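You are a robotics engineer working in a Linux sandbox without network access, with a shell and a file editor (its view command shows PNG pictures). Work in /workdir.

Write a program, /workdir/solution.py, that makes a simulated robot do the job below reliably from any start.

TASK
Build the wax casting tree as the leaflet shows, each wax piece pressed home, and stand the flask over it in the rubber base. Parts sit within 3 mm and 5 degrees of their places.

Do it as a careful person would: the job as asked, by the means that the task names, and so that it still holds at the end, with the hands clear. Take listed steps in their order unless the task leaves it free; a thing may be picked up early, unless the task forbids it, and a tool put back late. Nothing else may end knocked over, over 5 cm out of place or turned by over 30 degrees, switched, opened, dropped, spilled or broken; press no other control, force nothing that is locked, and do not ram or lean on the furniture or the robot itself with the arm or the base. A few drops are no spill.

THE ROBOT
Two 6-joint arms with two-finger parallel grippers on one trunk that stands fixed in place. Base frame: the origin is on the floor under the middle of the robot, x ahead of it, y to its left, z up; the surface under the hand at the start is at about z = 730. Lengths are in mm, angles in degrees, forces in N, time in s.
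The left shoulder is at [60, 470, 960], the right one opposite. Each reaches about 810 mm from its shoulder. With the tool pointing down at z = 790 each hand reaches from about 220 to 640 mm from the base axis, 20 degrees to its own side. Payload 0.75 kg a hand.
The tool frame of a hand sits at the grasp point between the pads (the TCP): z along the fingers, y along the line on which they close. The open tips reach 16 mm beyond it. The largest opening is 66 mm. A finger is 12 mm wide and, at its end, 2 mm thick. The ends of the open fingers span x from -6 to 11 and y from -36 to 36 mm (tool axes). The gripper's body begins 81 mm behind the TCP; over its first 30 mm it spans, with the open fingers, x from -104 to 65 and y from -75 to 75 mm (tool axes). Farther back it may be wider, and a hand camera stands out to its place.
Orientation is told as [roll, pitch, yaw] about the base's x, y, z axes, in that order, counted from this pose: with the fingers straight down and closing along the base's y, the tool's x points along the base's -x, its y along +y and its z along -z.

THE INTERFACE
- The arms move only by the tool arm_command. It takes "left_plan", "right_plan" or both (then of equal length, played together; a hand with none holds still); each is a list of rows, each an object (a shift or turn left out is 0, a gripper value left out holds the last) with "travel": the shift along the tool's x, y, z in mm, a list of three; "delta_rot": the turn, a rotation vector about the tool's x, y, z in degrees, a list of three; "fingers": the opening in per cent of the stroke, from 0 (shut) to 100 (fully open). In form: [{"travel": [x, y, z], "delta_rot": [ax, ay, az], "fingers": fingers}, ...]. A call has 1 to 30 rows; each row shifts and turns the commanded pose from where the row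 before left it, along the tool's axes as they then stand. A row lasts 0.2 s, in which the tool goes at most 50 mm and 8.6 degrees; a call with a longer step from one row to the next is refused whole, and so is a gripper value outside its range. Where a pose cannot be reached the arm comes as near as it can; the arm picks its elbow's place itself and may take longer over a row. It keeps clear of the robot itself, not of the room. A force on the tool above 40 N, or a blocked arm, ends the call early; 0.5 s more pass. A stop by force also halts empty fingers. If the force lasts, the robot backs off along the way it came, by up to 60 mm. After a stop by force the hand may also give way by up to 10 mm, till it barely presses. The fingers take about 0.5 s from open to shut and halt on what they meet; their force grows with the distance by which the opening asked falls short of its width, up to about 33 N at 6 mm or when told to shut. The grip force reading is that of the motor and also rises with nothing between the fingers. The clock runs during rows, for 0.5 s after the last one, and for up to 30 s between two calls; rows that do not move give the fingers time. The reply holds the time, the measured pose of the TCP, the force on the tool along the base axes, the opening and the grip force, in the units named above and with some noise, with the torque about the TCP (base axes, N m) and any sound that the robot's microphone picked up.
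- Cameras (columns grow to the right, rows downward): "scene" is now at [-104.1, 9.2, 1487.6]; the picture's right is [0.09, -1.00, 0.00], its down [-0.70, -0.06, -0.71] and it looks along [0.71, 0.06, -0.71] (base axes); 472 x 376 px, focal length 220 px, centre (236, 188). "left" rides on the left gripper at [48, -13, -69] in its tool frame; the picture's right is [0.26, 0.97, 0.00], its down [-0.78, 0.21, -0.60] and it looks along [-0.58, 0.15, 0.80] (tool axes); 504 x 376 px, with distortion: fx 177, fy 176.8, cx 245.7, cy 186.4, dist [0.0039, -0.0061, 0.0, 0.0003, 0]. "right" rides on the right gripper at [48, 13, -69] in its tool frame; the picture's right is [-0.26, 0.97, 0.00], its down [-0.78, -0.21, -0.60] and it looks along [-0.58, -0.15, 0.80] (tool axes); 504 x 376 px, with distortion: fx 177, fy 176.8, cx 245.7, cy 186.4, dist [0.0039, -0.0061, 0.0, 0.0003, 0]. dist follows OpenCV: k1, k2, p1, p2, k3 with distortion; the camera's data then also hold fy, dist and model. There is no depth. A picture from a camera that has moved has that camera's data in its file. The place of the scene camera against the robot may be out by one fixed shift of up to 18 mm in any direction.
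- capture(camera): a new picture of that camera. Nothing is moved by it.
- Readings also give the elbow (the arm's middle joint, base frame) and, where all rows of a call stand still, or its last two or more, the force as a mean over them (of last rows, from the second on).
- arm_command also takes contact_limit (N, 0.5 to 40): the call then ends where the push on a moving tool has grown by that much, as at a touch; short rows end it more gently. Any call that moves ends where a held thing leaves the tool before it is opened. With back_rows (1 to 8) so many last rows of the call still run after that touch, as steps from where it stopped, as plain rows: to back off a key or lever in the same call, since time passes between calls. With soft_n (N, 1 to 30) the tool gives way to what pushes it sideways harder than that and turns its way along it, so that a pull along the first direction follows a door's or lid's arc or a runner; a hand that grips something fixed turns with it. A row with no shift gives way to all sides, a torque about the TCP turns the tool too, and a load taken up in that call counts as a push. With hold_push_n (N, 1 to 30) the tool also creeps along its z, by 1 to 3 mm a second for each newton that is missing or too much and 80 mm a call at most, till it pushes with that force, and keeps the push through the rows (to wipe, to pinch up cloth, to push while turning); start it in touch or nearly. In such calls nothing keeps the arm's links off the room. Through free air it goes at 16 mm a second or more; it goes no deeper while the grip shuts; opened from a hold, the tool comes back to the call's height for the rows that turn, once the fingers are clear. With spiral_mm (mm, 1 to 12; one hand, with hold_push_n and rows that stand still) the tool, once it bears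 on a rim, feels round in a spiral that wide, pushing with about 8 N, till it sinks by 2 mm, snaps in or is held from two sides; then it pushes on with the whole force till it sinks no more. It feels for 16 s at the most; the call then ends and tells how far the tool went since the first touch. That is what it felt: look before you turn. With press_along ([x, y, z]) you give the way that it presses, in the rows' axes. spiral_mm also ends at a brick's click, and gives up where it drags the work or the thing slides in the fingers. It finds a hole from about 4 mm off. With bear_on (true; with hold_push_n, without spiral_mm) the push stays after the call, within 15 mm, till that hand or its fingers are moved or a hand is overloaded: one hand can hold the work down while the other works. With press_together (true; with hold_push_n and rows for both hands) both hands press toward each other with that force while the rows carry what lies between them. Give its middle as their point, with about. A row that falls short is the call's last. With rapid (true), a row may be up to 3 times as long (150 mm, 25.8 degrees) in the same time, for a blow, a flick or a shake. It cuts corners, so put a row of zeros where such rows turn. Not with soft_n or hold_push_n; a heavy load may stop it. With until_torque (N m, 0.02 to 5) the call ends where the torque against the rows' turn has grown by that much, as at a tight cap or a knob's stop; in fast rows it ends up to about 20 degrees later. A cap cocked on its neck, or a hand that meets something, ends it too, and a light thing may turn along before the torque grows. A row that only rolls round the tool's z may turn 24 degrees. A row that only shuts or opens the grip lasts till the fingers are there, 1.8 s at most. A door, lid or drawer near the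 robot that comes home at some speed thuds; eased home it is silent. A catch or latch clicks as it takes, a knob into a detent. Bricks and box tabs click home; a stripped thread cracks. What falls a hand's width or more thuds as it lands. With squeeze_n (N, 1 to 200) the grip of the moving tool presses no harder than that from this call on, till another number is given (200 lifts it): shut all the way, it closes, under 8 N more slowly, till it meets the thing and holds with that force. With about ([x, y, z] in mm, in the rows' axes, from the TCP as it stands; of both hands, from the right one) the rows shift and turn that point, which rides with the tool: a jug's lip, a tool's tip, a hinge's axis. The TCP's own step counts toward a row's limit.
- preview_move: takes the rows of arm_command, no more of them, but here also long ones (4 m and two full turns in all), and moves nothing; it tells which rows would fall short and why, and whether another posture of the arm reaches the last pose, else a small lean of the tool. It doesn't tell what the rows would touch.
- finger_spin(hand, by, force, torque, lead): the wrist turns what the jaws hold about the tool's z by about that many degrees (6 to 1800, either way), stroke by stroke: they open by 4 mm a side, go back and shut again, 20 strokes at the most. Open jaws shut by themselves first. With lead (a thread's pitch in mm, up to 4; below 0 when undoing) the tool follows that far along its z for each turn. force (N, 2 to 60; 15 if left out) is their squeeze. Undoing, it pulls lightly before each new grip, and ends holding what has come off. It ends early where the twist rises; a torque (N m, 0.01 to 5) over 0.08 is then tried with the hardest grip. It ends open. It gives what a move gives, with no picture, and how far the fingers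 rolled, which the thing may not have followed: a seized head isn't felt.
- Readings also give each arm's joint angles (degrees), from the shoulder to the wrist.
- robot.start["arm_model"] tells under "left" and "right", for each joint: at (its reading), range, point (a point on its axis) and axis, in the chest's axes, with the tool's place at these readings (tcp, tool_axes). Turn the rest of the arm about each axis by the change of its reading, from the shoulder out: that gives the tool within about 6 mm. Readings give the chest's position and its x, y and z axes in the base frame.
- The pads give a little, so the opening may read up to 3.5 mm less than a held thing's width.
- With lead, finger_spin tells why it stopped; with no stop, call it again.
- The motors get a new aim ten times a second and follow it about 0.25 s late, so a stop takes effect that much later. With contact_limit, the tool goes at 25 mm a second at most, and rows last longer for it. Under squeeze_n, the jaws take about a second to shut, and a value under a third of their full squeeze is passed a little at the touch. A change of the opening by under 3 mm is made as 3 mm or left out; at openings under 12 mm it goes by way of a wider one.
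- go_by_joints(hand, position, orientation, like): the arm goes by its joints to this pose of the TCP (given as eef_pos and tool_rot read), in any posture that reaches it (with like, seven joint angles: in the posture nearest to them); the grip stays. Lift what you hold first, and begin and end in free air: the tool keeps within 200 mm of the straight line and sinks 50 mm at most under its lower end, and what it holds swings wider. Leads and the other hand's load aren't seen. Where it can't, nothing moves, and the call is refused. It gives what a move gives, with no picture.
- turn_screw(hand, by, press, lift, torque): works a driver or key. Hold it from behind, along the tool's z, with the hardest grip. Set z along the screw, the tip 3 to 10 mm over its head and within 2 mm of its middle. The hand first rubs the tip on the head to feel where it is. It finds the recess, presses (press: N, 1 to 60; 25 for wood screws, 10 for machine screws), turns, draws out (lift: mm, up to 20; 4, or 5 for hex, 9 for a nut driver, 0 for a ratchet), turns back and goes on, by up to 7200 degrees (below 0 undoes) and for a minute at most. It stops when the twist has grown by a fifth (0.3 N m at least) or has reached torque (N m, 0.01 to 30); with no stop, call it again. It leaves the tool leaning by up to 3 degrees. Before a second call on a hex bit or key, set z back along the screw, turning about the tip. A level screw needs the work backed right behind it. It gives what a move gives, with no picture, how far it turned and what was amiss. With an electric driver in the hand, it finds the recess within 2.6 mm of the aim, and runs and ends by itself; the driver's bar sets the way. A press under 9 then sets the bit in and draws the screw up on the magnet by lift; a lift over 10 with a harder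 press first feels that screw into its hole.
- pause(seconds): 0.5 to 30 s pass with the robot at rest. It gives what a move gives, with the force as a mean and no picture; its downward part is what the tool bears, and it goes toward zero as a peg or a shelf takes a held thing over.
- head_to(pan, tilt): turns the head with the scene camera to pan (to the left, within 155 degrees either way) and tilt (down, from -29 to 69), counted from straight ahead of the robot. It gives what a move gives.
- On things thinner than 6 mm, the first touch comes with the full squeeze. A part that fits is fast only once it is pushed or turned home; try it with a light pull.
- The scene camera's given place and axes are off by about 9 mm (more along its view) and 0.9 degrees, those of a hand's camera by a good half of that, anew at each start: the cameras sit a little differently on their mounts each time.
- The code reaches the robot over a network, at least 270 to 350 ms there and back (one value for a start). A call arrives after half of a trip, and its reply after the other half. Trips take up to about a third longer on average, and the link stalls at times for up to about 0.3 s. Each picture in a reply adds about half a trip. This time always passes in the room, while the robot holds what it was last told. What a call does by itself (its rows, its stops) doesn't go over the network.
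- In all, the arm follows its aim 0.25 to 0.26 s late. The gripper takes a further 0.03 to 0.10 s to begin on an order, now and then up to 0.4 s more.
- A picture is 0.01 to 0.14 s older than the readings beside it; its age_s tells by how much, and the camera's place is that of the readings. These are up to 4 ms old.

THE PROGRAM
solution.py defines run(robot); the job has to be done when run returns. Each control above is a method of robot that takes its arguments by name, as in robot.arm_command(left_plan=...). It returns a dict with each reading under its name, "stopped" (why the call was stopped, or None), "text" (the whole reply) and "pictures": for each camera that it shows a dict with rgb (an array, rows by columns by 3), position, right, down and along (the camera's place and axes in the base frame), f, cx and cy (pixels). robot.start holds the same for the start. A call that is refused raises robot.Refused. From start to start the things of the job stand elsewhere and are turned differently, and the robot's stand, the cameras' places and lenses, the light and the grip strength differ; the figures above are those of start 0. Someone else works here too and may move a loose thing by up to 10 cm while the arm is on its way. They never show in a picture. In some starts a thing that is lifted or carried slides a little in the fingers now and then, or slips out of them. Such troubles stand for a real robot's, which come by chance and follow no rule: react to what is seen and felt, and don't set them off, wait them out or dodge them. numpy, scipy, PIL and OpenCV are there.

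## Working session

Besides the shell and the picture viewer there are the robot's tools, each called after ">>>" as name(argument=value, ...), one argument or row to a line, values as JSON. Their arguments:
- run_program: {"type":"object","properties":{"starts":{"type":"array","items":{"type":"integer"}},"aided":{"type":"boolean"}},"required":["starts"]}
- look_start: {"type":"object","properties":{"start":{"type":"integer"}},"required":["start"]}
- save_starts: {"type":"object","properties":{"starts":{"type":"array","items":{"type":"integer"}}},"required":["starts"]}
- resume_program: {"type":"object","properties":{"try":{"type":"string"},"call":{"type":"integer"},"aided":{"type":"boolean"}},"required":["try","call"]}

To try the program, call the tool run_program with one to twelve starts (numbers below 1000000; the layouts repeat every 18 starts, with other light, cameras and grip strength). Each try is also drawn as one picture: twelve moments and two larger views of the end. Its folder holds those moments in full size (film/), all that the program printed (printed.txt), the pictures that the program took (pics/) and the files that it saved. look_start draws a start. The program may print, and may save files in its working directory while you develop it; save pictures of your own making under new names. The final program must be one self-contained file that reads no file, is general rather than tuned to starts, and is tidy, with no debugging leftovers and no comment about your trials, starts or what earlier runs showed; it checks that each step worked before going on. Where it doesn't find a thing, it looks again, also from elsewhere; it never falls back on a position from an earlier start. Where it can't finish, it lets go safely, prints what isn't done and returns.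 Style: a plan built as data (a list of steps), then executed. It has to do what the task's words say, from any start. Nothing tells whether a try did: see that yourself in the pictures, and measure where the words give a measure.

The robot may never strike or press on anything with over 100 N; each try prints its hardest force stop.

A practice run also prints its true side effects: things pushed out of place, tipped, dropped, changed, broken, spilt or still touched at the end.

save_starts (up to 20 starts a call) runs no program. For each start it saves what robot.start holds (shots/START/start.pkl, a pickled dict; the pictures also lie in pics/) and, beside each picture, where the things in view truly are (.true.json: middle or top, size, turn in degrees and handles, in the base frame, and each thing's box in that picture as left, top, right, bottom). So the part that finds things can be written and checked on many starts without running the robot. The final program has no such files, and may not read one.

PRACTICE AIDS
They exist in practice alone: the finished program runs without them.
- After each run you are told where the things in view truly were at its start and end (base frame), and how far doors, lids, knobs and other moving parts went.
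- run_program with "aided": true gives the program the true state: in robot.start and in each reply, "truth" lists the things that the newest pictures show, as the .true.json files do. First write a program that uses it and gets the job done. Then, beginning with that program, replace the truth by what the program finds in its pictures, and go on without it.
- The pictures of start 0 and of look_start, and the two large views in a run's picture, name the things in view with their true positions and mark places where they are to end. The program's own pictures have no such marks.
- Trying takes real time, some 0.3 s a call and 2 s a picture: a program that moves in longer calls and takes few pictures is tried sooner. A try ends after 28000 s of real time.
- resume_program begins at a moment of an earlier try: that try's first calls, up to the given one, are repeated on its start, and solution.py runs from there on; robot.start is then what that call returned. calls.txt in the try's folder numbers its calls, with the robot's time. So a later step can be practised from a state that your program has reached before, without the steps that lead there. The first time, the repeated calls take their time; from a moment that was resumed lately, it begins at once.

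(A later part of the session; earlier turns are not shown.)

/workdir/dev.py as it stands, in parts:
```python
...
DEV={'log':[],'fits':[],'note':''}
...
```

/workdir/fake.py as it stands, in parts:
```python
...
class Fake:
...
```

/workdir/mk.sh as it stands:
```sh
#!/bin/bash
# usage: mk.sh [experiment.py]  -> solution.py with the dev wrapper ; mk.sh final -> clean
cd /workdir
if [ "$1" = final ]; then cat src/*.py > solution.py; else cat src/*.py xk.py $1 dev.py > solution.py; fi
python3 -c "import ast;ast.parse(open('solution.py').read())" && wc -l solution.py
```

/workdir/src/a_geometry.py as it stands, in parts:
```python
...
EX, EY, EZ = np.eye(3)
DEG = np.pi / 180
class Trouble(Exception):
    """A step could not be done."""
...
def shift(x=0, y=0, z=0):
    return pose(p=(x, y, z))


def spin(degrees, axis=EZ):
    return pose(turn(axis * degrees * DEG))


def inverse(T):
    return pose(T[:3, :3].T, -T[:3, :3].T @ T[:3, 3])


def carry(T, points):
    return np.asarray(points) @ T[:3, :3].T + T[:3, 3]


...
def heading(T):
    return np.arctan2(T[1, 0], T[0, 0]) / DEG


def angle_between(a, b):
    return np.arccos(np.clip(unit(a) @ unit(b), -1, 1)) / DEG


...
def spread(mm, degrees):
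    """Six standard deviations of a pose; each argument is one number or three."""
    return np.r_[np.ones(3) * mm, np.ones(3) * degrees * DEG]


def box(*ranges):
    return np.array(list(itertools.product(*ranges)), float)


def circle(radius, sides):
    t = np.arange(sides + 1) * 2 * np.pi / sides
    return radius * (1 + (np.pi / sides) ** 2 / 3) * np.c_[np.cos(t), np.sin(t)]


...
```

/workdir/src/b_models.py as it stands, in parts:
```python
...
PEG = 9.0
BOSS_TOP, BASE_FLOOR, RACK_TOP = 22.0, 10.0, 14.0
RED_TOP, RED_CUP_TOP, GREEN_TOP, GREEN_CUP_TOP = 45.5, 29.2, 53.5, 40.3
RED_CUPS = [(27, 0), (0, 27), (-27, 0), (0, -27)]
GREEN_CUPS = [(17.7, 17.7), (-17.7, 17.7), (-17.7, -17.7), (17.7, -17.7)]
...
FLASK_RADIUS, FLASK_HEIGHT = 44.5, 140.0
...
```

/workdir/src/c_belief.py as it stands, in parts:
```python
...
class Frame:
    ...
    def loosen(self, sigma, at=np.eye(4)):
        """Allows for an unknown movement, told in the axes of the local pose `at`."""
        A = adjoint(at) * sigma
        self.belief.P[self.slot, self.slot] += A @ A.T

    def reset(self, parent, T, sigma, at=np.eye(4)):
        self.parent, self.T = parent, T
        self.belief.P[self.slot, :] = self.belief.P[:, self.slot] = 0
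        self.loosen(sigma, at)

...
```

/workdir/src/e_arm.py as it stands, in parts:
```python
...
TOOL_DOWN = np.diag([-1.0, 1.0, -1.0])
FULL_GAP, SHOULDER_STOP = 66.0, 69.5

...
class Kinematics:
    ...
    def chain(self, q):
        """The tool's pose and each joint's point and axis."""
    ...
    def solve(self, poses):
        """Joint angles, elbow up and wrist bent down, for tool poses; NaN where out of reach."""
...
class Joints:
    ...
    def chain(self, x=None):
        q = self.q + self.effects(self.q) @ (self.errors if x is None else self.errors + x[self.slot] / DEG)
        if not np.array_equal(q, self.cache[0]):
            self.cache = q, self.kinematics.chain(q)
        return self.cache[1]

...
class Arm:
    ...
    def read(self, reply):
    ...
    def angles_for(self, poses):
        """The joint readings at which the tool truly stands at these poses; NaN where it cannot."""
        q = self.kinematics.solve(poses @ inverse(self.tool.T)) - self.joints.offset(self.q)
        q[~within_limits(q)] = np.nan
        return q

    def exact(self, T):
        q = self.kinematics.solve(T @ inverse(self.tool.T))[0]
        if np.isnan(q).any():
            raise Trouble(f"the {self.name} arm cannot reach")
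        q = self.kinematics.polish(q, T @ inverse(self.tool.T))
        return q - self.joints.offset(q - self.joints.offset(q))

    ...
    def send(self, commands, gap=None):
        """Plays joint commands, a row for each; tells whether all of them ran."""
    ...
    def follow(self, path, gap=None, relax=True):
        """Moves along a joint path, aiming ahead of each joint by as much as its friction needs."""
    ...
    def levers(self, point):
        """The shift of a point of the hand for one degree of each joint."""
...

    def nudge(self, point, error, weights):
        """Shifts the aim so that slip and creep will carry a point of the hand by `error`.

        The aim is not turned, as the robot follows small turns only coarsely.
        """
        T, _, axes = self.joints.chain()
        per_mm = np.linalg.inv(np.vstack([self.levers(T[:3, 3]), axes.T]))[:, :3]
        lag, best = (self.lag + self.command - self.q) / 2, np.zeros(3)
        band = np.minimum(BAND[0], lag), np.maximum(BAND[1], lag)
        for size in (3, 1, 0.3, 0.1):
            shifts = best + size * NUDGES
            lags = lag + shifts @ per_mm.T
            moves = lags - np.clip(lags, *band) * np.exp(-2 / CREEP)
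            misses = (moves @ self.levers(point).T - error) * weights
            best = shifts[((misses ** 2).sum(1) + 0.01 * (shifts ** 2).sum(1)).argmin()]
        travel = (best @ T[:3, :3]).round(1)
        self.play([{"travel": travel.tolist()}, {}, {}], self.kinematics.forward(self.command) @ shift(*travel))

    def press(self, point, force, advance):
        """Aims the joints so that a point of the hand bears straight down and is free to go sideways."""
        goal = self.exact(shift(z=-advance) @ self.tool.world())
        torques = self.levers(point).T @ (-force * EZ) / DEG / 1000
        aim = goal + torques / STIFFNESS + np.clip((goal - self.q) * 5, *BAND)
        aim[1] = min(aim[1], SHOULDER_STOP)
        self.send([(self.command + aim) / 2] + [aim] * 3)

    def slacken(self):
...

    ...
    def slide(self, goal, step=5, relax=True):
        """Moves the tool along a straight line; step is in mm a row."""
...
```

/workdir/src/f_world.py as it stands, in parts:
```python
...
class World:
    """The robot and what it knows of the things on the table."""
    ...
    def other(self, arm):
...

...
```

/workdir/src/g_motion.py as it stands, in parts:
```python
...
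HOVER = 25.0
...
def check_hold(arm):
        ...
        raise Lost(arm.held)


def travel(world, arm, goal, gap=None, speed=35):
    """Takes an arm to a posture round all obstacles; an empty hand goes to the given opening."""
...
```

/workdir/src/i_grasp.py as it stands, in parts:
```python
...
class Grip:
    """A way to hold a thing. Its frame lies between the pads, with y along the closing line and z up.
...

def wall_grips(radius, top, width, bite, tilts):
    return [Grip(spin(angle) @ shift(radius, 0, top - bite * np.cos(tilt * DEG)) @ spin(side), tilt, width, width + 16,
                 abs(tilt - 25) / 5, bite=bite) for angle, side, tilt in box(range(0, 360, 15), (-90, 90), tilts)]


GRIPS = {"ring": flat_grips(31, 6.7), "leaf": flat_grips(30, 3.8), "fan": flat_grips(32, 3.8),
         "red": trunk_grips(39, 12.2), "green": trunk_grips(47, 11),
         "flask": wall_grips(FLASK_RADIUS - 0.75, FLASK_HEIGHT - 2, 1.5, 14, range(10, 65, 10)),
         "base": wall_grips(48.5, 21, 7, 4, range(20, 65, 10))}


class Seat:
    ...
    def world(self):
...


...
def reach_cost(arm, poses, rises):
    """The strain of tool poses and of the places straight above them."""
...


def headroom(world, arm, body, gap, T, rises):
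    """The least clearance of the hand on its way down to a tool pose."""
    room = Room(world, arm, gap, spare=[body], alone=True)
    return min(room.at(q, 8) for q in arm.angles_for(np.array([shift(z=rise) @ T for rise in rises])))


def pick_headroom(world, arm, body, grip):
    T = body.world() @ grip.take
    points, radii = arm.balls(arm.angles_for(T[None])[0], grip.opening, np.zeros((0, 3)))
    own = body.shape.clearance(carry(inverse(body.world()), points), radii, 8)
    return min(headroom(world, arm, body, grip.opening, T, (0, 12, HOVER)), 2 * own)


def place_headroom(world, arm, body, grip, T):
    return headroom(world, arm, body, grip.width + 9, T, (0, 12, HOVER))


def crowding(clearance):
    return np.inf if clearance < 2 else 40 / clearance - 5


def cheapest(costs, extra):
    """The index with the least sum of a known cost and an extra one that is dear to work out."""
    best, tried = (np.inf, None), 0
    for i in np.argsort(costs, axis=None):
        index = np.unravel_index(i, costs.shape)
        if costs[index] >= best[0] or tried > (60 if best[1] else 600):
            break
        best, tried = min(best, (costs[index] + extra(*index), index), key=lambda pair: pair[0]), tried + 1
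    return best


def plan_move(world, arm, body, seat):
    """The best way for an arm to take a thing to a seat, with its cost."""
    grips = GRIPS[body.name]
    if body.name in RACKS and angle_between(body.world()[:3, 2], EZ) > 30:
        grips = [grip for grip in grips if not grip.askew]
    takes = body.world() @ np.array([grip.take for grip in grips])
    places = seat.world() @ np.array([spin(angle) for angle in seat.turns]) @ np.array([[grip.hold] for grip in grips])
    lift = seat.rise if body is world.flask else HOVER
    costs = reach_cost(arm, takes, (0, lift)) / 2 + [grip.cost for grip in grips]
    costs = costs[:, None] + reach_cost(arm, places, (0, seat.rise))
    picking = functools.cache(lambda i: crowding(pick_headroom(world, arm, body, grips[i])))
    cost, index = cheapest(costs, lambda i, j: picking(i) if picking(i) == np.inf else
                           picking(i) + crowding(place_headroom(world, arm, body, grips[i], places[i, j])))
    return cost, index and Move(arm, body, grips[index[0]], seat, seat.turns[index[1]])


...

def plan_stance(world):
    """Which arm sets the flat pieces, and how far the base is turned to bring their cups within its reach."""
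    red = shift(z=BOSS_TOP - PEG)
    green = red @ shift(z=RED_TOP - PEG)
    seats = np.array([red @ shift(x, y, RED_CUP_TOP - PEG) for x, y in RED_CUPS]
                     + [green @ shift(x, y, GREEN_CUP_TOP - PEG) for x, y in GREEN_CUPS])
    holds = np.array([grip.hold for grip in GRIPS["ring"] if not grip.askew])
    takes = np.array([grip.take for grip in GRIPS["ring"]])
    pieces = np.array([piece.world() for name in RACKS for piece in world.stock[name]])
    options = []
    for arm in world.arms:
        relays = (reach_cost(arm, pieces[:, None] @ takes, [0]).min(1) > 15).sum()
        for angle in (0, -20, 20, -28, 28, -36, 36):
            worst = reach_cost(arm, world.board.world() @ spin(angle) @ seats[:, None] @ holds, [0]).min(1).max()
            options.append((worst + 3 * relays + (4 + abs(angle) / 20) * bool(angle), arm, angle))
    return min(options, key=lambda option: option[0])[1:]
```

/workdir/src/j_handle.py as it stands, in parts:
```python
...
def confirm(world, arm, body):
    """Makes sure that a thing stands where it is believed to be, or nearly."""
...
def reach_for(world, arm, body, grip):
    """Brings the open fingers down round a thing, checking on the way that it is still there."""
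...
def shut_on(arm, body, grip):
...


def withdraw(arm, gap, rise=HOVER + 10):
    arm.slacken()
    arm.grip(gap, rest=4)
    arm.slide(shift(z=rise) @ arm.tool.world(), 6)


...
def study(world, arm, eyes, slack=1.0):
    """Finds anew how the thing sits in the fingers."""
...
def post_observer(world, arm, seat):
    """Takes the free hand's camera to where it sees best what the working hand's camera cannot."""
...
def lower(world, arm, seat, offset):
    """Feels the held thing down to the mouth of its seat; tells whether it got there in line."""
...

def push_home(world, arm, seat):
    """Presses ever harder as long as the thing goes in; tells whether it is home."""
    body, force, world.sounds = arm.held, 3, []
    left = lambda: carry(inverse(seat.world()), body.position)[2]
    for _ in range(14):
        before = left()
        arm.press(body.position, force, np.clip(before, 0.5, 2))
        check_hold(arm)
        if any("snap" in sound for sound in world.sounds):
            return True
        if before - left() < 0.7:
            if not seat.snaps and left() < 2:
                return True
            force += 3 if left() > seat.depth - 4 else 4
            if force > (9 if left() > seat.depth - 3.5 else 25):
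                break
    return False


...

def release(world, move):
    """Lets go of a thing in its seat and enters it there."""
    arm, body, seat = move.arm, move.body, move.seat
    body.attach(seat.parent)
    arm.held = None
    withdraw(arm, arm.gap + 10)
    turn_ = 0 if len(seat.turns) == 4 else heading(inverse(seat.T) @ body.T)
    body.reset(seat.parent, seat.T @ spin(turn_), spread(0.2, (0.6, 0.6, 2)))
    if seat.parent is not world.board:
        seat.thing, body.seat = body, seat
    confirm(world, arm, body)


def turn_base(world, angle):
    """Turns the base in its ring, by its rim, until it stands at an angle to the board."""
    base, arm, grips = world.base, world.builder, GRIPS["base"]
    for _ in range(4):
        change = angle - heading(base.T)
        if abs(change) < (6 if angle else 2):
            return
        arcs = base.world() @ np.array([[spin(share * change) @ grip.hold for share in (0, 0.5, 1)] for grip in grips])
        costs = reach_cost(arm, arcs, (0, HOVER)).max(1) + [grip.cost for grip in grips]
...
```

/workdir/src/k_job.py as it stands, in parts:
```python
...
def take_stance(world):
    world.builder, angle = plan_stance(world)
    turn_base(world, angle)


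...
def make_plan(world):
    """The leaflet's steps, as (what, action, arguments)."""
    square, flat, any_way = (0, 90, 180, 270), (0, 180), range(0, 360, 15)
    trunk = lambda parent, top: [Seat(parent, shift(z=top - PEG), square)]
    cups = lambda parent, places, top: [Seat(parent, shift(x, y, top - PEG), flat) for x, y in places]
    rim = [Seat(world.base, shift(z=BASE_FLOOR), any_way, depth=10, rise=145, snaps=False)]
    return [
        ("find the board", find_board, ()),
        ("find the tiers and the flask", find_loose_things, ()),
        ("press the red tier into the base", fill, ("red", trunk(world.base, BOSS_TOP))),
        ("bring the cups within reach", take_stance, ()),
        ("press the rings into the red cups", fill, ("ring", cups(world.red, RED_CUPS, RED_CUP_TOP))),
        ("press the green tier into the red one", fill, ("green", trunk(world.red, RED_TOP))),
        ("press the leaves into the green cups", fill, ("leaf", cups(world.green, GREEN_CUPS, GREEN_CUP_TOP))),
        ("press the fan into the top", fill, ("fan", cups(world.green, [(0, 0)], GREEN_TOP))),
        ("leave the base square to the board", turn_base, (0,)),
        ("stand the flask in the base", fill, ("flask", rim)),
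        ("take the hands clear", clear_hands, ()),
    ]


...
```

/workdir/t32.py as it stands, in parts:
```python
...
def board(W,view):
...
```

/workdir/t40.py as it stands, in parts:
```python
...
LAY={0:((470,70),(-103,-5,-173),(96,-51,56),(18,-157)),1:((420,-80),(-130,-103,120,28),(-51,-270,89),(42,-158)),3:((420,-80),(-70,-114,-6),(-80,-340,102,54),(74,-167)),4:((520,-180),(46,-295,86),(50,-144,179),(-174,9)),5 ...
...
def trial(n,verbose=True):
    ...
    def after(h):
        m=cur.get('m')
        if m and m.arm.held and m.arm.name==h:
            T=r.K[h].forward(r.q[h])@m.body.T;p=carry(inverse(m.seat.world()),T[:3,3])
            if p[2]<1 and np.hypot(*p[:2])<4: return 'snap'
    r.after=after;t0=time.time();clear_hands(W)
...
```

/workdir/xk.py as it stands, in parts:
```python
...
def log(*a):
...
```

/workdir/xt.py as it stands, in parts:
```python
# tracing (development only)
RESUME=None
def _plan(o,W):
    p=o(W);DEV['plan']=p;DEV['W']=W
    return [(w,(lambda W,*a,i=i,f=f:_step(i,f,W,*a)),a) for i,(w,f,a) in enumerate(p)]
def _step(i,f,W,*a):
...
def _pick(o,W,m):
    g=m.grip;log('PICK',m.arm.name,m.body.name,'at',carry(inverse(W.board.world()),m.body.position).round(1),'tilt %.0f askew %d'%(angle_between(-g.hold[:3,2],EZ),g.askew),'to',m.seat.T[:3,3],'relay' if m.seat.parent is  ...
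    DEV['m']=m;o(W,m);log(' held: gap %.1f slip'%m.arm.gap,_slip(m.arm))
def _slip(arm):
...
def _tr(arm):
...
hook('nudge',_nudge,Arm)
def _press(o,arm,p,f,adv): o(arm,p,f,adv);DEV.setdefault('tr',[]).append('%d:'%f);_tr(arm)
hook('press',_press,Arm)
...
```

```bash
cd /workdir && cat > t41.py <<'EOF'
from t40 import *
for n in (6,7,9,11,4,8,15):
    r=Fake(n);W=World(r);b=LAY[n][0];W.board.T=shift(*b,739)
    red=shift(z=BOSS_TOP-PEG);green=red@shift(z=RED_TOP-PEG)
    seats=np.array([red@shift(x,y,RED_CUP_TOP-PEG) for x,y in RED_CUPS]+[green@shift(x,y,GREEN_CUP_TOP-PEG) for x,y in GREEN_CUPS]+[green@shift(z=GREEN_TOP-PEG)])
    for arm in W.arms:
      for ang in (0,15*(1 if arm is W.left else -1),28*(1 if arm is W.left else -1)):
        out=[]
        for tilt in (42,52,62):
            holds=np.array([g.hold for g in GRIPS['ring'] if not g.askew and abs(angle_between(-g.hold[:3,2],EZ)-tilt)<1])
            T=W.board.world()@spin(ang)@seats[:,None]@holds
            q=arm.kinematics.solve(T.reshape(-1,4,4)).reshape(9,-1,6)[...,1];q=np.nan_to_num(q,nan=99).min(1)
            out.append('t%d '%tilt+' '.join('%2.0f'%x for x in q))
        if q.min()<70 and (ang==0 or n in(6,7)): print(n,b,arm.name[0],'%3d'%ang,' | '.join(out))
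EOF
python3 t41.py
```

```text
6 (570, 20) l   0 t42 99 63 60 99 99 56 63 99 65 | t52 99 62 60 72 65 54 60 99 61 | t62 77 64 61 71 64 55 59 71 60
6 (570, 20) l  15 t42 65 54 55 66 54 48 55 64 54 | t52 62 53 53 62 52 47 53 59 51 | t62 62 54 54 62 52 48 52 58 51
6 (570, 20) l  28 t42 58 50 52 61 48 45 52 57 49 | t52 55 49 51 58 46 43 49 53 46 | t62 56 50 51 58 46 44 49 52 46
6 (570, 20) r   0 t42 99 99 69 75 99 99 64 99 99 | t52 99 99 66 69 99 69 60 99 99 | t62 99 99 66 69 99 66 60 72 67
6 (570, 20) r -15 t42 99 99 61 59 99 65 54 62 63 | t52 69 70 58 57 68 59 52 57 57 | t62 67 68 59 58 64 57 51 56 55
6 (570, 20) r -28 t42 65 72 58 55 68 61 51 54 56 | t52 60 64 56 53 59 55 48 51 52 | t62 60 63 56 53 57 54 48 50 50
7 (570, -30) l   0 t42 99 99 73 99 99 68 99 99 99 | t52 99 71 68 99 99 62 99 99 99 | t62 99 71 67 99 99 61 68 99 70
7 (570, -30) l  15 t42 99 61 63 99 65 56 71 99 67 | t52 71 59 60 74 59 53 61 72 59 | t62 69 59 60 70 58 53 59 66 57
7 (570, -30) l  28 t42 67 56 60 99 56 52 64 99 58 | t52 62 54 57 66 52 49 57 61 53 | t62 61 54 57 64 51 49 55 58 52
7 (570, -30) r   0 t42 99 99 59 62 99 60 54 67 62 | t52 77 70 58 61 73 58 53 63 59 | t62 75 70 60 63 68 58 54 63 59
7 (570, -30) r -15 t42 63 64 53 53 62 54 47 53 52 | t52 60 61 52 52 57 51 46 51 50 | t62 61 61 54 54 56 51 47 51 50
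7 (570, -30) r -28 t42 56 59 51 49 55 51 44 47 48 | t52 54 57 50 48 52 48 42 45 45 | t62 55 57 51 49 51 48 43 46 45
9 (470, -80) l   0 t42 71 57 57 71 58 51 58 99 57 | t52 66 56 56 65 55 49 55 63 54 | t62 65 57 56 65 55 50 55 61 53
9 (470, -80) r   0 t42 45 44 38 39 40 35 32 37 35 | t52 46 45 40 41 41 36 34 38 36 | t62 49 47 43 44 43 38 36 41 38
11 (520, -130) l   0 t42 99 99 99 99 99 99 99 99 99 | t52 99 99 99 99 99 99 99 99 99 | t62 99 81 78 99 99 69 99 99 99
11 (520, -130) r   0 t42 49 47 41 43 44 38 36 42 39 | t52 51 48 43 45 45 39 37 43 40 | t62 53 51 46 48 47 42 40 45 42
4 (520, -180) r   0 t42 46 43 38 41 41 35 33 39 36 | t52 48 45 41 43 42 37 35 41 37 | t62 51 48 44 47 45 39 38 43 40
8 (470, -30) l   0 t42 58 50 49 58 49 43 49 55 48 | t52 57 50 49 56 48 43 47 53 46 | t62 58 52 51 57 49 44 48 53 47
8 (470, -30) r   0 t42 50 49 42 43 46 41 37 42 40 | t52 50 49 43 45 46 41 37 42 40 | t62 53 51 46 47 47 42 39 44 41
15 (470, -130) l   0 t42 99 69 71 99 99 63 99 99 99 | t52 99 64 65 99 68 58 69 99 67 | t62 99 64 64 99 64 57 64 99 63
15 (470, -130) r   0 t42 42 40 35 36 36 31 29 34 31 | t52 43 41 37 39 37 33 31 35 32 | t62 46 45 40 42 40 35 34 38 35
```

```bash
cd /workdir && cat > t42.py <<'EOF'
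from t40 import *
def build(W,full):
    W.red.parent,W.red.T=W.base,shift(z=13);W.things=[W.board,W.base,W.red]
    if full:
        W.green.parent,W.green.T=W.red,shift(z=RED_TOP-PEG);W.things.append(W.green)
        for b,(x,y) in zip(W.stock['ring'],RED_CUPS): b.parent,b.T=W.red,shift(x,y,RED_CUP_TOP-PEG);W.things.append(b)
        for b,(x,y) in zip(W.stock['leaf'],GREEN_CUPS): b.parent,b.T=W.green,shift(x,y,GREEN_CUP_TOP-PEG);W.things.append(b)
for n,an,ang in ((7,'right',-22),(6,'left',22)):
  for full in (0,1):
    r=Fake(n);W=World(r);b=LAY[n][0];W.board.T=shift(*b,739);build(W,full)
    for arm in W.arms:
      res=[]
      for a,side,tilt,out in box(range(0,360,10),(-90,90),(15,25,35,45,52),(0,8,16)):
        g=Grip(spin(a)@shift(48.5,0,21-4*np.cos(tilt*DEG))@spin(out,EY)@spin(side),tilt,7,15,0,bite=4)
        c=[]
        for t in (0,ang):
            W.base.T=spin(t)
            T=W.base.world()@g.take;q=arm.angles_for(T[None])[0]
            if np.isnan(q).any(): c.append(-99);continue
            c.append(headroom(W,arm,W.base,15,T,(0,12,25)))
        res.append((min(c),a,side,tilt,out))
      res=np.array(res);print(n,'full' if full else 'red',arm.name,*[res[res[:,4]==o][np.argmax(res[res[:,4]==o][:,0])] for o in (0,8,16)])
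EOF
export OMP_NUM_THREADS=1 OPENBLAS_NUM_THREADS=1;python3 t42.py
```

```text
7 red left [  2.07 230.    90.    52.     0.  ] [  3.62  90.   -90.    52.     8.  ] [  4.04 100.   -90.    52.    16.  ]
7 red right [  5.64 330.    90.    35.     0.  ] [  5.15 200.   -90.    52.     8.  ] [  4.17 180.   -90.    52.    16.  ]
7 full left [  0.17 230.    90.    45.     0.  ] [  1.52 200.    90.    52.     8.  ] [  3.73 220.    90.    45.    16.  ]
7 full right [  0.45 190.   -90.    52.     0.  ] [  2.7 190.  -90.   52.    8. ] [  4.17 180.   -90.    52.    16.  ]
6 red left [  3.9  40.  -90.   35.    0. ] [  4.69  30.   -90.    45.     8.  ] [  4.05  90.   -90.    52.    16.  ]
6 red right [  1.56 270.    90.    52.     0.  ] [  5.07 260.    90.    52.     8.  ] [  4.07 260.    90.    52.    16.  ]
6 full left [  0.5 170.   90.   52.    0. ] [  1.71 170.    90.    52.     8.  ] [  3.74 220.    90.    45.    16.  ]
6 full right [  0.16 130.   -90.    45.     0.  ] [  3.1 260.   90.   52.    8. ] [  4.02 170.   -90.    52.    16.  ]
```

```bash
cd /workdir && python3 - <<'EOF'
def sub(p,a,b):
    s=open(p).read();assert a in s,(p,a);open(p,'w').write(s.replace(a,b))
sub('src/e_arm.py','''    def press(self, point, force, advance):
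        """Aims the joints so that a point of the hand bears straight down and is free to go sideways."""
''','''    def press(self, point, force, advance, sway=0):
        """Aims the joints so that a point of the hand bears straight down, wiggling by sway (mm) to free it."""
''')
sub('src/e_arm.py','''        aim[1] = min(aim[1], SHOULDER_STOP)
        self.send([(self.command + aim) / 2] + [aim] * 3)
''','''        wiggle = np.vstack([circle(0.5 * sway, 5), circle(sway, 5)[1:]]) if sway else np.zeros((1, 2))
        aims = [aim + self.per_mm(aim)[:, :2] @ side for side in wiggle]
        self.send([np.minimum(q, STOPS) for q in [(self.command + aim) / 2, *aims, aim, aim]])
''')
sub('src/e_arm.py','FULL_GAP, SHOULDER_STOP = 66.0, 69.5','FULL_GAP = 66.0\nSTOPS = np.array([180, 69.5, 180, 180, 180, 180])')
sub('src/e_arm.py','''    def nudge(self, point, error, weights):''','''    def per_mm(self, q):
        """The turn of each joint that shifts the tool by one mm along each axis."""
        T, points, axes = self.kinematics.chain(q)
        return np.linalg.inv(np.vstack([np.cross(axes, T[:3, 3] - points).T * DEG, axes.T]))[:, :3]

    def nudge(self, point, error, weights):''')
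sub('src/e_arm.py','''        T, _, axes = self.joints.chain()
        per_mm = np.linalg.inv(np.vstack([self.levers(T[:3, 3]), axes.T]))[:, :3]
''','''        T, per_mm = self.joints.world(), self.per_mm(self.q)
''')
sub('src/i_grasp.py','''
         "flask": wall_grips(FLASK_RADIUS - 0.75, FLASK_HEIGHT - 2, 1.5, 14, range(10, 65, 10)),
         "base": wall_grips(48.5, 21, 7, 4, range(20, 65, 10))}''','''
         "flask": wall_grips(FLASK_RADIUS - 0.75, FLASK_HEIGHT - 2, 1.5, 14, range(10, 65, 10))}''')
p='src/j_handle.py';s=open(p).read()
a=s.index('def push_home');b=s.index('def release')
s=s[:a]+'''def snapped(world):
    return any("snap" in sound for sound in world.sounds)


def push_home(world, arm, seat):
    """Wiggles the thing in with a light push, then presses ever harder; tells whether it is home."""
    body, force, stalls = arm.held, 4, 0
    left = lambda: carry(inverse(seat.world()), body.position)[2]
    while force < 26 and stalls < 4:
        before = left()
        arm.press(body.position, force, np.clip(before, 0.5, 2), sway=2.5 + stalls if before > 2.5 else 0)
        check_hold(arm)
        if snapped(world) or not seat.snaps and left() < 2:
            return True
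        if left() < 2.5:
            force += 4
        elif before - left() < 1:
            force, stalls = force + 1, stalls + 1
    return False


def insert(world, move):
    """Takes the held thing to its seat and presses it home."""
    arm, body, seat = move.arm, move.body, move.seat
    goal = lambda rise: seat.world() @ shift(z=rise) @ spin(move.turn) @ inverse(body.T)
    travel(world, arm, arm.exact(goal(seat.rise)))
    study(world, arm, [arm])
    eyes = [world.other(arm), arm] if post_observer(world, arm, seat) else [arm]
    study(world, arm, eyes, 0.5)
    world.sounds = []
    for rise in np.arange(seat.rise, seat.depth + 30, -35)[1:]:
        arm.slide(goal(rise), 5)
        study(world, arm, eyes, 0.3)
    for attempt in range(5):
        arm.slide(goal(seat.depth + 8), 3, relax=False)
        study(world, arm, eyes, 0.3)
        offset = world.rng.normal(0, 0.2 * attempt, 2)
        home = lower(world, arm, seat, offset) and push_home(world, arm, seat)
        arm.slacken()
        world.base.loosen(spread((0.3, 0.3, 0), (0, 0, 0.7)))
        if home or snapped(world):
            return
        study(world, arm, eyes, 0.7)
        depth = carry(inverse(seat.world()), body.position)[2]
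        arm.slide(shift(z=seat.depth + 12 - depth) @ arm.tool.world(), 4)
        study(world, arm, eyes, 0.7)
    raise Trouble(f"the {body.name} does not go in")


'''+s[b:]
s=s.replace('''def withdraw(arm, gap, rise=HOVER + 10):
    arm.slacken()
''','''def withdraw(arm, gap, rise=HOVER + 10):
''')
s=s.replace('''    turn_ = 0 if len(seat.turns) == 4 else heading(inverse(seat.T) @ body.T)
    body.reset(seat.parent, seat.T @ spin(turn_), spread(0.2, (0.6, 0.6, 2)))
''','''    keyed = len(seat.turns) == 4
    turn_ = 0 if keyed else heading(inverse(seat.T) @ body.T)
    body.reset(seat.parent, seat.T @ spin(turn_), spread(0.2, (0.5, 0.5, 0.5 if keyed else 2)))
''')
a=s.index('def turn_base')
s=s[:a]+'''def turn_tree(world, handle, angle):
    """Turns the tree with its base, by its topmost part, until it stands at an angle to the board."""
    base, arm, grips = world.base, world.builder, [grip for grip in GRIPS[handle.name] if not grip.askew]
    for _ in range(4):
        change = angle - heading(inverse(world.board.world()) @ world.red.world())
        if abs(change) < (6 if angle else 2.5):
            return
        arc = [base.world() @ spin(part) @ inverse(base.world()) for part in np.linspace(0, change, 16)]
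        poses = np.array([[T @ handle.world() @ grip.hold for T in arc[::5]] for grip in grips])
        costs = reach_cost(arm, poses, (0, HOVER)).max(1) + [grip.cost for grip in grips]
        index = cheapest(costs, lambda i: crowding(min(headroom(world, arm, handle, grips[i].opening, T, (0, HOVER))
                                                       for T in poses[i])))[1]
        if not index:
            break
        grip = grips[index[0]]
        reach_for(world, arm, handle, grip)
        shut_on(arm, handle, grip)
        start = arm.tool.world()
        arm.follow([arm.exact(T @ start) for T in arc[1:]])
        base.T = base.T @ spin(heading(arm.tool.world() @ inverse(start)))
        base.loosen(spread((0.5, 0.5, 0), (0, 0, 3)))
        world.board.loosen(spread((1, 1, 0), (0, 0, 0.3)))
        arm.slacken()
        withdraw(arm, grip.opening)
        confirm(world, arm, base)
    raise Trouble("the tree does not turn")


'''
open(p,'w').write(s)
sub('src/k_job.py','    turn_base(world, angle)','    turn_tree(world, world.red, angle)')
sub('src/k_job.py','("leave the base square to the board", turn_base, (0,))','("leave the tree square to the board", turn_tree, (world.stock["fan"][0], 0))')
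EOF
export OMP_NUM_THREADS=1 OPENBLAS_NUM_THREADS=1; (timeout 550 python3 t40.py 7 0 1 3 5 8 9 10 & timeout 550 python3 t40.py 6 13 14 15 16 17 ; wait) 2>&1 | cut -c1-700 | sed -E 's/ o[0-9]+//g; s/ b[0-9]+//g'
```

```text
Trying again: the red does not go in.
Trying again: the red does not go in.
Trying again: the red does not go in.
Trying again: the red does not go in.
Trying again: the red does not go in.
Trying again: the red does not go in.
7 cpu 20 sim 1382 calls 440 pics 202 Rred t35 s55; Rred t35 s55; Rred t35 s55; Rred t35 s55; Rred t35 s55; Rred t35 s55; FAIL press the red tier into the base: the red does not go in
Trying again: the ring does not go in.
Trying again: the ring does not go in.
Trying again: the ring does not go in.
Trying again: the ring does not go in.
Trying again: the ring does not go in.
Trying again: the ring does not go in.
6 cpu 24 sim 1553 calls 507 pics 234 Rred t45 s60; TURN 28; Lring t47 s59; Lring t47 s59; Lring t47 s59; Lring t47 s59; Lring t47 s59; Lring t47 s59; FAIL press the rings into the red cups: the ring does not go in
Trying again: the green does not go in.
Trying again: the green does not go in.
Trying again: the green does not go in.
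0 cpu 37 sim 1859 calls 604 pics 301 Lred t35 s43; TURN 0; Lring t42 s45; Lring t42 s46; Lring t42 s39; Lring t42 s40; Lgreen t35 s39; Lgreen t35 s39; Lgreen t35 s39; Lgreen t35 s39; Lleaf t42 s36; Lleaf t42 s42; Lleaf t42 s38; Lleaf t42 s33; Lfan t42 s36; Rflask t40 s46
Trying again: the red does not go in.
Trying again: the red does not go in.
Trying again: the red does not go in.
Trying again: the red does not go in.
Trying again: the green does not go in.
Trying again: the green does not go in.
Trying again: the green does not go in.
Trying again: the green does not go in.
Trying again: the green does not go in.
Trying again: the green does not go in.
13 cpu 46 sim 2624 calls 865 pics 408 Rred t35 s48; Rred t35 s48; Rred t35 s48; Rred t35 s48; Rred t35 s48; TURN 0; Lring t42 s44; Lring t42 s44; Lring t42 s38; Lring t42 s38; Rgreen t35 s43; Rgreen t35 s43; Rgreen t35 s43; Rgreen t35 s43; Rgreen t35 s43; Rgreen t35 s43; FAIL press the green tier into the red one: the green does not go in
Trying again: the ring does not go in.
Trying again: the ring does not go in.
Trying again: the ring does not go in.
Trying again: the ring does not go in.
Trying again: the ring does not go in.
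Trying again: the ring does not go in.
1 cpu 29 sim 1411 calls 459 pics 212 Rred t35 s41; TURN 0; Lring t42 s58; Lring t42 s58; Lring t42 s58; Lring t42 s58; Lring t42 s58; Lring t42 s58; FAIL press the rings into the red cups: the ring does not go in
Trying again: the ring does not go in.
Trying again: the green does not go in.
Trying again: the green does not go in.
Trying again: the green does not go in.
Trying again: the green does not go in.
Trying again: the green does not go in.
Trying again: the green does not go in.
14 cpu 37 sim 2111 calls 692 pics 327 Rred t35 s44; TURN 0; Lring t42 s50; Lring t42 s50; Lring t42 s50; Lring t42 s43; Lring t42 s43; Lgreen t35 s41; Lgreen t35 s41; Lgreen t35 s41; Lgreen t35 s41; Lgreen t35 s41; Lgreen t35 s41; FAIL press the green tier into the red one: the green does not go in
Trying again: the ring does not go in.
Trying again: the ring does not go in.
Trying again: the ring does not go in.
Trying again: the ring does not go in.
Trying again: the ring does not go in.
Trying again: the ring does not go in.
3 cpu 25 sim 1420 calls 459 pics 212 Rred t35 s47; TURN 0; Lring t42 s58; Lring t42 s58; Lring t42 s58; Lring t42 s58; Lring t42 s58; Lring t42 s58; FAIL press the rings into the red cups: the ring does not go in
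Trying again: the red does not go in.
Trying again: the red does not go in.
Trying again: the red does not go in.
Trying again: the red does not go in.
Trying again: the red does not go in.
Trying again: the red does not go in.
5 cpu 23 sim 1380 calls 438 pics 202 Rred t35 s56; Rred t35 s56; Rred t35 s56; Rred t35 s56; Rred t35 s56; Rred t35 s56; FAIL press the red tier into the base: the red does not go in
Trying again: the ring does not go in.
15 cpu 27 sim 1376 calls 422 pics 221 Rred t35 s43; TURN 0; Rring t27 s40; Rring t27 s40; Rring t42 s42; Rring t52 s37; Rring t47 s37; Rgreen t35 s39; Rleaf t42 s36; Rleaf t42 s31; Rleaf t47 k-9 s30; Lleaf t42 s35 RELAY; Rleaf t42 s34; Rfan t42 k-25 s31; Rflask t20 s26
Trying again: the ring does not go in.
Trying again: the ring does not go in.
Trying again: the ring does not go in.
Trying again: the ring does not go in.
Trying again: the ring does not go in.
Trying again: the ring does not go in.
16 cpu 23 sim 1610 calls 518 pics 244 Rred t35 s48; TURN 20; Lring t47 s60; Lring t47 s60; Lring t47 s60; Lring t42 s58; Lring t42 s58; Lring t42 s58; Lring t42 s58; FAIL press the rings into the red cups: the ring does not go in
Trying again: the ring does not go in.
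Trying again: the ring does not go in.
Trying again: the ring does not go in.
Trying again: the green does not go in.
Trying again: the green does not go in.
Trying again: the green does not go in.
Trying again: the green does not go in.
Trying again: the green does not go in.
Trying again: the green does not go in.
8 cpu 44 sim 2859 calls 923 pics 429 Rred t35 s45; TURN 0; Lring t42 s58; Lring t42 s58; Lring t42 s58; Lring t42 s58; Lring t42 s58; Lring t42 s49; Lring t42 s50; Lgreen t35 s47; Lgreen t35 s47; Lgreen t35 s47; Lgreen t35 s47; Lgreen t35 s47; Lgreen t35 s47; FAIL press the green tier into the red one: the green does not go in
Trying again: the red does not go in.
Trying again: the green does not go in.
Trying again: the green does not go in.
Trying again: the green does not go in.
Trying again: the green does not go in.
Trying again: the green does not go in.
Trying again: the green does not go in.
17 cpu 31 sim 2079 calls 670 pics 315 Rred t35 s50; Rred t35 s50; TURN 0; Lring t42 s50; Lring t42 s51; Lring t42 s43; Lring t42 s44; Rgreen t35 s46; Rgreen t35 s46; Rgreen t35 s46; Rgreen t35 s46; Rgreen t35 s46; Rgreen t35 s46; FAIL press the green tier into the red one: the green does not go in
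Trying again: the ring does not go in.
Trying again: the ring does not go in.
Trying again: the ring does not go in.
Trying again: the ring does not go in.
Trying again: the ring does not go in.
Trying again: the ring does not go in.
9 cpu 38 sim 2059 calls 656 pics 306 Rred t35 s52; TURN 20; Lring t47 s60; Lring t47 s60; Lring t47 s60; Lring t42 s58; Lring t42 s53; Lring t42 s53; Lring t42 s53; Lring t42 s53; Lring t42 s50; FAIL press the rings into the red cups: the ring does not go in
Trying again: the red does not go in.
Trying again: the red does not go in.
Trying again: the red does not go in.
10 cpu 30 sim 2102 calls 669 pics 331 Rred t35 s49; Rred t35 s49; Rred t35 s49; Rred t35 s49; TURN 0; Lring t42 s50; Lring t42 s51; Lring t42 s44; Lring t42 s44; Lgreen t35 s51; Lleaf t42 s42; Lleaf t42 s47; Lleaf t42 s43; Lleaf t42 s38; Lfan t42 s41; Rflask t30 s43
```

```bash
cd /workdir && sed -i "s/if p\[2\]<1 and np.hypot(\*p\[:2\])<4: return 'snap'/if p[2]<1 and np.hypot(*p[:2])<15: return 'snap'/" t40.py && python3 - <<'EOF'
s=open('xt.py').read()
s=s.replace("def _press(o,arm,p,f,adv): o(arm,p,f,adv);DEV.setdefault('tr',[]).append('%d:'%f);_tr(arm)","def _press(o,arm,p,f,adv,sway=0): o(arm,p,f,adv,sway);DEV.setdefault('tr',[]).append('%d%s:'%(f,'~' if sway else ''));_tr(arm)")
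s=s.replace("    p=o(W);DEV['plan']=p;DEV['W']=W\n","    p=o(W)\n    if START in FLASK_ONLY: p=p[:2]+p[-2:]\n    DEV['plan']=p;DEV['W']=W\n")
s=s.replace("RESUME=None\n","RESUME=None\nSTART=int(os.getcwd().split('start')[-1].split('_')[0]) if 'start' in os.getcwd() else -1\nFLASK_ONLY=(26,32)\n")
s=s.replace("log(' held: gap %.1f slip'%m.arm.gap,_slip(m.arm))","log(' held: gap %.1f slip'%m.arm.gap,_slip(m.arm),'F',m.arm.force.round(0))")
open('xt.py','w').write(s)
EOF
export OMP_NUM_THREADS=1 OPENBLAS_NUM_THREADS=1; (timeout 550 python3 t40.py 7 1 9 & timeout 550 python3 t40.py 6 13 5 ; wait) 2>&1 | cut -c1-700 | sed -E 's/ o[0-9]+//g; s/ b[0-9]+//g' | uniq; ./mk.sh xt.py
```

```text
Trying again: no way to take the flask to its place.
6 cpu 16 sim 678 calls 199 pics 118 Rred t45 s60; TURN 28; Lring t47 s59; Lring t42 s58; Lring t42 s52; Lring t42 s50; Lgreen t35 s53; Lleaf t42 s52; Lleaf t42 s57; Lleaf t42 s48; Lleaf t42 s45; Lfan t42 k17 s49; FAIL stand the flask in the base: no way to take the flask to its place
7 cpu 16 sim 667 calls 192 pics 114 Rred t35 s55; TURN 28; Lring t52 s66; Lring t52 s62; Lring t47 s58; Lring t42 s56; Rgreen t35 s52; Lleaf t52 s57; Lleaf t52 s61; Lleaf t42 s56; Lleaf t42 s52; Lfan t42 k17 s58; FAIL leave the tree square to the board: the tree does not turn
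13 cpu 22 sim 738 calls 205 pics 124 Rred t35 s48; TURN 0; Lring t42 s44; Lring t42 s44; Lring t42 s38; Lring t42 s38; Rgreen t35 s43; Lleaf t42 s35; Lleaf t42 s40; Lleaf t42 s36; Lleaf t42 s32; Lfan t42 s34; Rflask t20 s41
1 cpu 25 sim 749 calls 210 pics 124 Rred t35 s41; TURN 0; Lring t42 s58; Lring t42 s58; Lring t42 s50; Lring t42 s49; Rgreen t35 s37; Lleaf t42 s49; Lleaf t42 s55; Lleaf t42 s49; Lleaf t42 s44; Lfan t42 s48; Rflask t20 s27
5 cpu 16 sim 686 calls 200 pics 124 Rred t35 s56; TURN 0; Lring t42 s45; Lring t42 s46; Lring t42 s39; Lring t42 s40; Lgreen t35 s44; Lleaf t42 s36; Lleaf t42 s42; Lleaf t42 s38; Lleaf t42 s33; Lfan t42 s36; Rflask t40 s46
9 cpu 22 sim 807 calls 225 pics 132 Rred t35 s52; TURN 20; Lring t47 s60; Lring t42 s58; Lring t42 s53; Lring t42 s50; Rgreen t35 s40; Lleaf t42 s54; Lleaf t47 s55; Lleaf t42 s48; Lleaf t42 s46; Lfan t42 s50; Rflask t30 s29
1921 solution.py
```

```bash
cd /workdir && cat > t43.py <<'EOF'
from t40 import *
from t42b import build
n=6;r=Fake(n);W=World(r);b=LAY[n][0];W.board.T=shift(*b,739);build(W,1);W.flask.T=shift(*LAY[n][3],0);W.things.append(W.flask);W.fixtures+=[W.body(k,W.board,np.eye(4)) for k in('table','leaflet')]
seat=make_plan(W)[-2][2][1][0];arm=W.right;grips=GRIPS['flask'];body=W.flask
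takes=body.world()@np.array([g.take for g in grips]);places=seat.world()@np.array([spin(a) for a in seat.turns])@np.array([[g.hold] for g in grips])
a=reach_cost(arm,takes,(0,145));c=reach_cost(arm,places,(0,145))
for i in np.argsort(a+c.min(1))[:14]:
    g=grips[i];j=c[i].argmin();print('%.0f'%angle_between(-g.hold[:3,2],EZ),a[i].round(1),c[i,j].round(1),pick_headroom(W,arm,body,g).round(1),np.round(place_headroom(W,arm,body,g,places[i,j]),1),arm.angles_for(places[i,j][None]).round(),arm.angles_for((shift(z=145)@places[i,j])[None]).round())
EOF
sed -n '1,7p' t42.py > t42b.py; export OMP_NUM_THREADS=1 OPENBLAS_NUM_THREADS=1; python3 t43.py
```

```text
60 0.0 0.0 -0.7 8 [[ 38.  49.  65.  73.  33. -90.]] [[ 38.  40.  54.  49.  43. -60.]]
60 0.0 0.0 -0.7 8 [[ 49.  49.  66. -73.  30.  89.]] [[ 49.  40.  55. -47.  41.  58.]]
60 0.0 0.0 -0.8 8 [[ 49.  49.  66. -73.  30.  89.]] [[ 49.  40.  55. -47.  41.  58.]]
60 0.0 0.0 -0.9 8 [[ 49.  49.  66. -73.  30.  89.]] [[ 49.  40.  55. -47.  41.  58.]]
60 0.0 0.0 -1.0 8 [[ 49.  49.  66. -73.  30.  89.]] [[ 49.  40.  55. -47.  41.  58.]]
60 0.0 0.0 -0.6 8 [[ 38.  49.  65.  73.  33. -90.]] [[ 38.  40.  54.  49.  43. -60.]]
60 0.0 0.0 -0.6 8 [[ 38.  49.  65.  73.  33. -90.]] [[ 38.  40.  54.  49.  43. -60.]]
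60 0.0 0.0 -0.8 8 [[ 38.  49.  65.  73.  33. -90.]] [[ 38.  40.  54.  49.  43. -60.]]
60 0.0 0.0 -0.9 8 [[ 38.  49.  65.  73.  33. -90.]] [[ 38.  40.  54.  49.  43. -60.]]
60 0.0 0.0 -0.9 8 [[ 49.  49.  66. -73.  30.  89.]] [[ 49.  40.  55. -47.  41.  58.]]
60 0.0 0.0 -0.7 8 [[ 49.  49.  66. -73.  30.  89.]] [[ 49.  40.  55. -47.  41.  58.]]
50 0.0 0.0 1.3 8 [[ 48.  50.  58. -45.  35.  62.]] [[ 48.  45.  40. -31.  54.  41.]]
50 0.0 0.0 1.3 8 [[ 48.  50.  58. -45.  35.  62.]] [[ 48.  45.  40. -31.  54.  41.]]
50 0.0 0.0 1.3 8 [[ 48.  50.  58. -45.  35.  62.]] [[ 48.  45.  40. -31.  54.  41.]]
```

```bash
cd /workdir && python3 - <<'EOF'
def sub(p,a,b):
    s=open(p).read();assert a in s,(p,a);open(p,'w').write(s.replace(a,b))
sub('src/i_grasp.py','''def wall_grips(radius, top, width, bite, tilts):
    return [Grip(spin(angle) @ shift(radius, 0, top - bite * np.cos(tilt * DEG)) @ spin(side), tilt, width, width + 16,
                 abs(tilt - 25) / 5, bite=bite) for angle, side, tilt in box(range(0, 360, 15), (-90, 90), tilts)]
''','''def wall_grips(radius, height, width):
    return [Grip(spin(angle) @ shift(radius, 0, height) @ spin(side), tilt, width, 28, abs(tilt - 20) / 5, bite=11)
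            for angle, side, tilt in box(range(0, 360, 15), (-90, 90), range(0, 55, 10))]
''')
sub('src/i_grasp.py','wall_grips(FLASK_RADIUS - 0.75, FLASK_HEIGHT - 2, 1.5, 14, range(10, 65, 10))','wall_grips(FLASK_RADIUS - 0.75, FLASK_HEIGHT - 11, 2)')
sub('src/i_grasp.py','''    best, tried = (np.inf, None), 0
    for i in np.argsort(costs, axis=None):
        index = np.unravel_index(i, costs.shape)
        if costs[index] >= best[0] or tried > (60 if best[1] else 600):
            break
        best, tried = min(best, (costs[index] + extra(*index), index), key=lambda pair: pair[0]), tried + 1
    return best
''','''    best = np.inf, None
    for tried, i in enumerate(np.argsort(costs, axis=None)):
        index = np.unravel_index(i, costs.shape)
        if costs[index] >= best[0] or best[1] and tried > 300:
            break
        best = min(best, (costs[index] + extra(*index), index), key=first)
    return best
''')
sub('src/i_grasp.py','''def cheapest(''','''def first(entries):
    return entries[0]


def cheapest(''')
s=open('src/i_grasp.py').read().replace('key=lambda pair: pair[0]','key=first').replace('key=lambda option: option[0]','key=first');open('src/i_grasp.py','w').write(s)
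p='src/j_handle.py';s=open(p).read();a=s.index('def turn_tree')
s=s[:a]+'''def turn_tree(world, handle, angle):
    """Turns the tree with its base, by its topmost part, until it stands at an angle to the board."""
    base = world.base
    for _ in range(4):
        change = angle - heading(inverse(world.board.world()) @ world.red.world())
        if abs(change) < (6 if angle else 2.5):
            return
        arc = [base.world() @ spin(part) @ inverse(base.world()) for part in np.linspace(0, change, 16)]
        arm, grip = plan_turn(world, handle, arc[::5])
        reach_for(world, arm, handle, grip)
        shut_on(arm, handle, grip)
        start = arm.tool.world()
        arm.follow([arm.exact(T @ start) for T in arc[1:]])
        base.T = base.T @ spin(heading(arm.tool.world() @ inverse(start)))
        base.loosen(spread((0.5, 0.5, 0), (0, 0, 3)))
        world.board.loosen(spread((1, 1, 0), (0, 0, 0.3)))
        arm.slacken()
        withdraw(arm, grip.opening)
        confirm(world, arm, base)
    raise Trouble("the tree does not turn")


'''
open(p,'w').write(s)
sub('src/i_grasp.py','''def plan_stance(world):''','''def plan_turn(world, handle, arc):
    """The best arm and grip for carrying a part of the tree along an arc."""
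    grips = [grip for grip in GRIPS[handle.name] if not grip.askew]
    poses = np.array([[T @ handle.world() @ grip.hold for T in arc] for grip in grips])
    costs = np.array([reach_cost(arm, poses, (0, HOVER)).max(1) for arm in world.arms]) + [grip.cost for grip in grips]
    room = lambda i, j: min(headroom(world, world.arms[i], handle, grips[j].opening, T) for T in poses[j])
    index = cheapest(costs, lambda i, j: crowding(room(i, j)))[1]
    if not index:
        raise Trouble("no way to turn the tree")
    return world.arms[index[0]], grips[index[1]]


def plan_stance(world):''')
sub('src/i_grasp.py','def headroom(world, arm, body, gap, T, rises):','def headroom(world, arm, body, gap, T):')
sub('src/i_grasp.py','for rise in rises])))\n','for rise in (0, 12, HOVER)])))\n')
sub('src/i_grasp.py','grip.opening, T, (0, 12, HOVER)), 2 * own)','grip.opening, T), 2 * own)')
sub('src/i_grasp.py','''def place_headroom(world, arm, body, grip, T):
    return headroom(world, arm, body, grip.width + 9, T, (0, 12, HOVER))


''','')
sub('src/i_grasp.py','crowding(place_headroom(world, arm, body, grips[i], places[i, j]))','crowding(headroom(world, arm, body, grips[i].width + 9, places[i, j]))')
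EOF
export OMP_NUM_THREADS=1 OPENBLAS_NUM_THREADS=1; (timeout 550 python3 t40.py 7 11 & timeout 550 python3 t40.py 6 0 ; wait) 2>&1 | cut -c1-700 | sed -E 's/ o[0-9]+//g; s/ b[0-9]+//g' | uniq; ./mk.sh xt.py
```

```text
7 cpu 12 sim 638 calls 187 pics 114 Rred t35 s55; TURN 28; Lring t52 s66; Lring t52 s62; Lring t47 s58; Lring t42 s56; Rgreen t35 s52; Lleaf t52 s57; Lleaf t52 s61; Lleaf t42 s56; Lleaf t42 s52; Lfan t42 k17 s58; FAIL leave the tree square to the board: no way to turn the tree
Trying again: no way to take the flask to its place.
6 cpu 15 sim 678 calls 199 pics 118 Rred t45 s60; TURN 28; Lring t47 s59; Lring t42 s58; Lring t42 s52; Lring t42 s50; Lgreen t35 s53; Lleaf t42 s52; Lleaf t42 s57; Lleaf t42 s48; Lleaf t42 s45; Lfan t42 k17 s49; FAIL stand the flask in the base: no way to take the flask to its place
0 cpu 17 sim 698 calls 203 pics 124 Lred t35 s43; TURN 0; Lring t42 s45; Lring t42 s46; Lring t42 s39; Lring t42 s40; Lgreen t35 s39; Lleaf t42 s36; Lleaf t42 s42; Lleaf t42 s38; Lleaf t42 s33; Lfan t42 s36; Rflask t40 s46
11 cpu 23 sim 931 calls 258 pics 154 Rred t35 s52; TURN 0; Lring t42 s51 RELAY; Rring t22 k-17 s49; Rring t32 s50; Rring t42 s41; Rring t52 k-9 s45; Rgreen t35 s47; Rleaf t42 s44; Rleaf t42 k-9 s39; Rleaf t47 k-25 s37; Lleaf t42 s42 RELAY; Rleaf t42 s42; Lfan t42 k17 s46 RELAY; Rfan t32 s39; Rflask t20 s36
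1927 solution.py
```

```bash
cd /workdir && cat > t43.py <<'EOF'
from t40 import *
from t42b import build
for n in (6,7):
  r=Fake(n);W=World(r);b=LAY[n][0];W.board.T=shift(*b,739);build(W,1);W.flask.T=shift(*LAY[n][3],0);W.things.append(W.flask);W.fixtures+=[W.body(k,W.board,np.eye(4)) for k in('table','leaflet')]
  seat=make_plan(W)[-2][2][1][0];arm=W.right;grips=GRIPS['flask'];body=W.flask
  takes=body.world()@np.array([g.take for g in grips]);places=seat.world()@np.array([spin(a) for a in seat.turns])@np.array([[g.hold] for g in grips])
  a=reach_cost(arm,takes,(0,145));c=reach_cost(arm,places,(0,145));t=np.array([angle_between(-g.hold[:3,2],EZ) for g in grips]).round()
  for tt in np.unique(t):
    i=np.argmin(a+c.min(1)+1e6*(t!=tt));g=grips[i];j=c[i].argmin();print(n,tt,a[i].round(1),c[i,j].round(1),pick_headroom(W,arm,body,g).round(1),arm.kinematics.solve(places[i,j]).round(),arm.kinematics.solve((shift(z=145)@places[i,j])).round())
print(arm.kinematics.range,np.linalg.norm(arm.kinematics.upper),np.linalg.norm(arm.kinematics.fore),arm.kinematics.wrist)
EOF
export OMP_NUM_THREADS=1 OPENBLAS_NUM_THREADS=1; python3 t43.py
```

```text
6 0.0 0.0 0.0 -0.2 [[ 48.  50.  59. -46.  35.  62.]] [[ 48.  44.  41. -31.  54.  42.]]
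6 10.0 0.0 0.0 -0.2 [[ 48.  50.  59. -46.  35.  62.]] [[ 48.  44.  41. -31.  54.  42.]]
6 20.0 0.0 0.0 -0.2 [[ 48.  50.  59. -46.  35.  62.]] [[ 48.  44.  41. -31.  54.  42.]]
6 30.0 0.0 0.0 -0.2 [[ 48.  50.  59. -46.  35.  62.]] [[ 48.  44.  41. -31.  54.  42.]]
6 40.0 0.0 0.0 -0.2 [[ 48.  50.  59. -46.  35.  62.]] [[ 48.  44.  41. -31.  54.  42.]]
6 50.0 0.0 0.0 -0.2 [[ 48.  50.  59. -46.  35.  62.]] [[ 48.  44.  41. -31.  54.  42.]]
7 0.0 0.0 0.0 -0.1 [[ 48.  45.  67. -55.  44.  82.]] [[ 48.  38.  52. -42.  59.  60.]]
7 10.0 0.0 0.0 -0.1 [[ 48.  45.  67. -55.  44.  82.]] [[ 48.  38.  52. -42.  59.  60.]]
7 20.0 0.0 0.0 -0.1 [[ 48.  45.  67. -55.  44.  82.]] [[ 48.  38.  52. -42.  59.  60.]]
7 30.0 0.0 0.0 -0.1 [[ 48.  45.  67. -55.  44.  82.]] [[ 48.  38.  52. -42.  59.  60.]]Traceback (most recent call last):
  File "/workdir/t43.py", line 9, in <module>
    i=np.argmin(a+c.min(1)+1e6*(t!=tt));g=grips[i];j=c[i].argmin();print(n,tt,a[i].round(1),c[i,j].round(1),pick_headroom(W,arm,body,g).round(1),arm.kinematics.solve(places[i,j]).round(),arm.kinematics.solve((shift(z=145)@places[i,j])).round())
                                                                                                            ^^^^^^^^^^^^^^^^^^^^^^^^^^^^^^^^^
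AttributeError: 'int' object has no attribute 'round'
```

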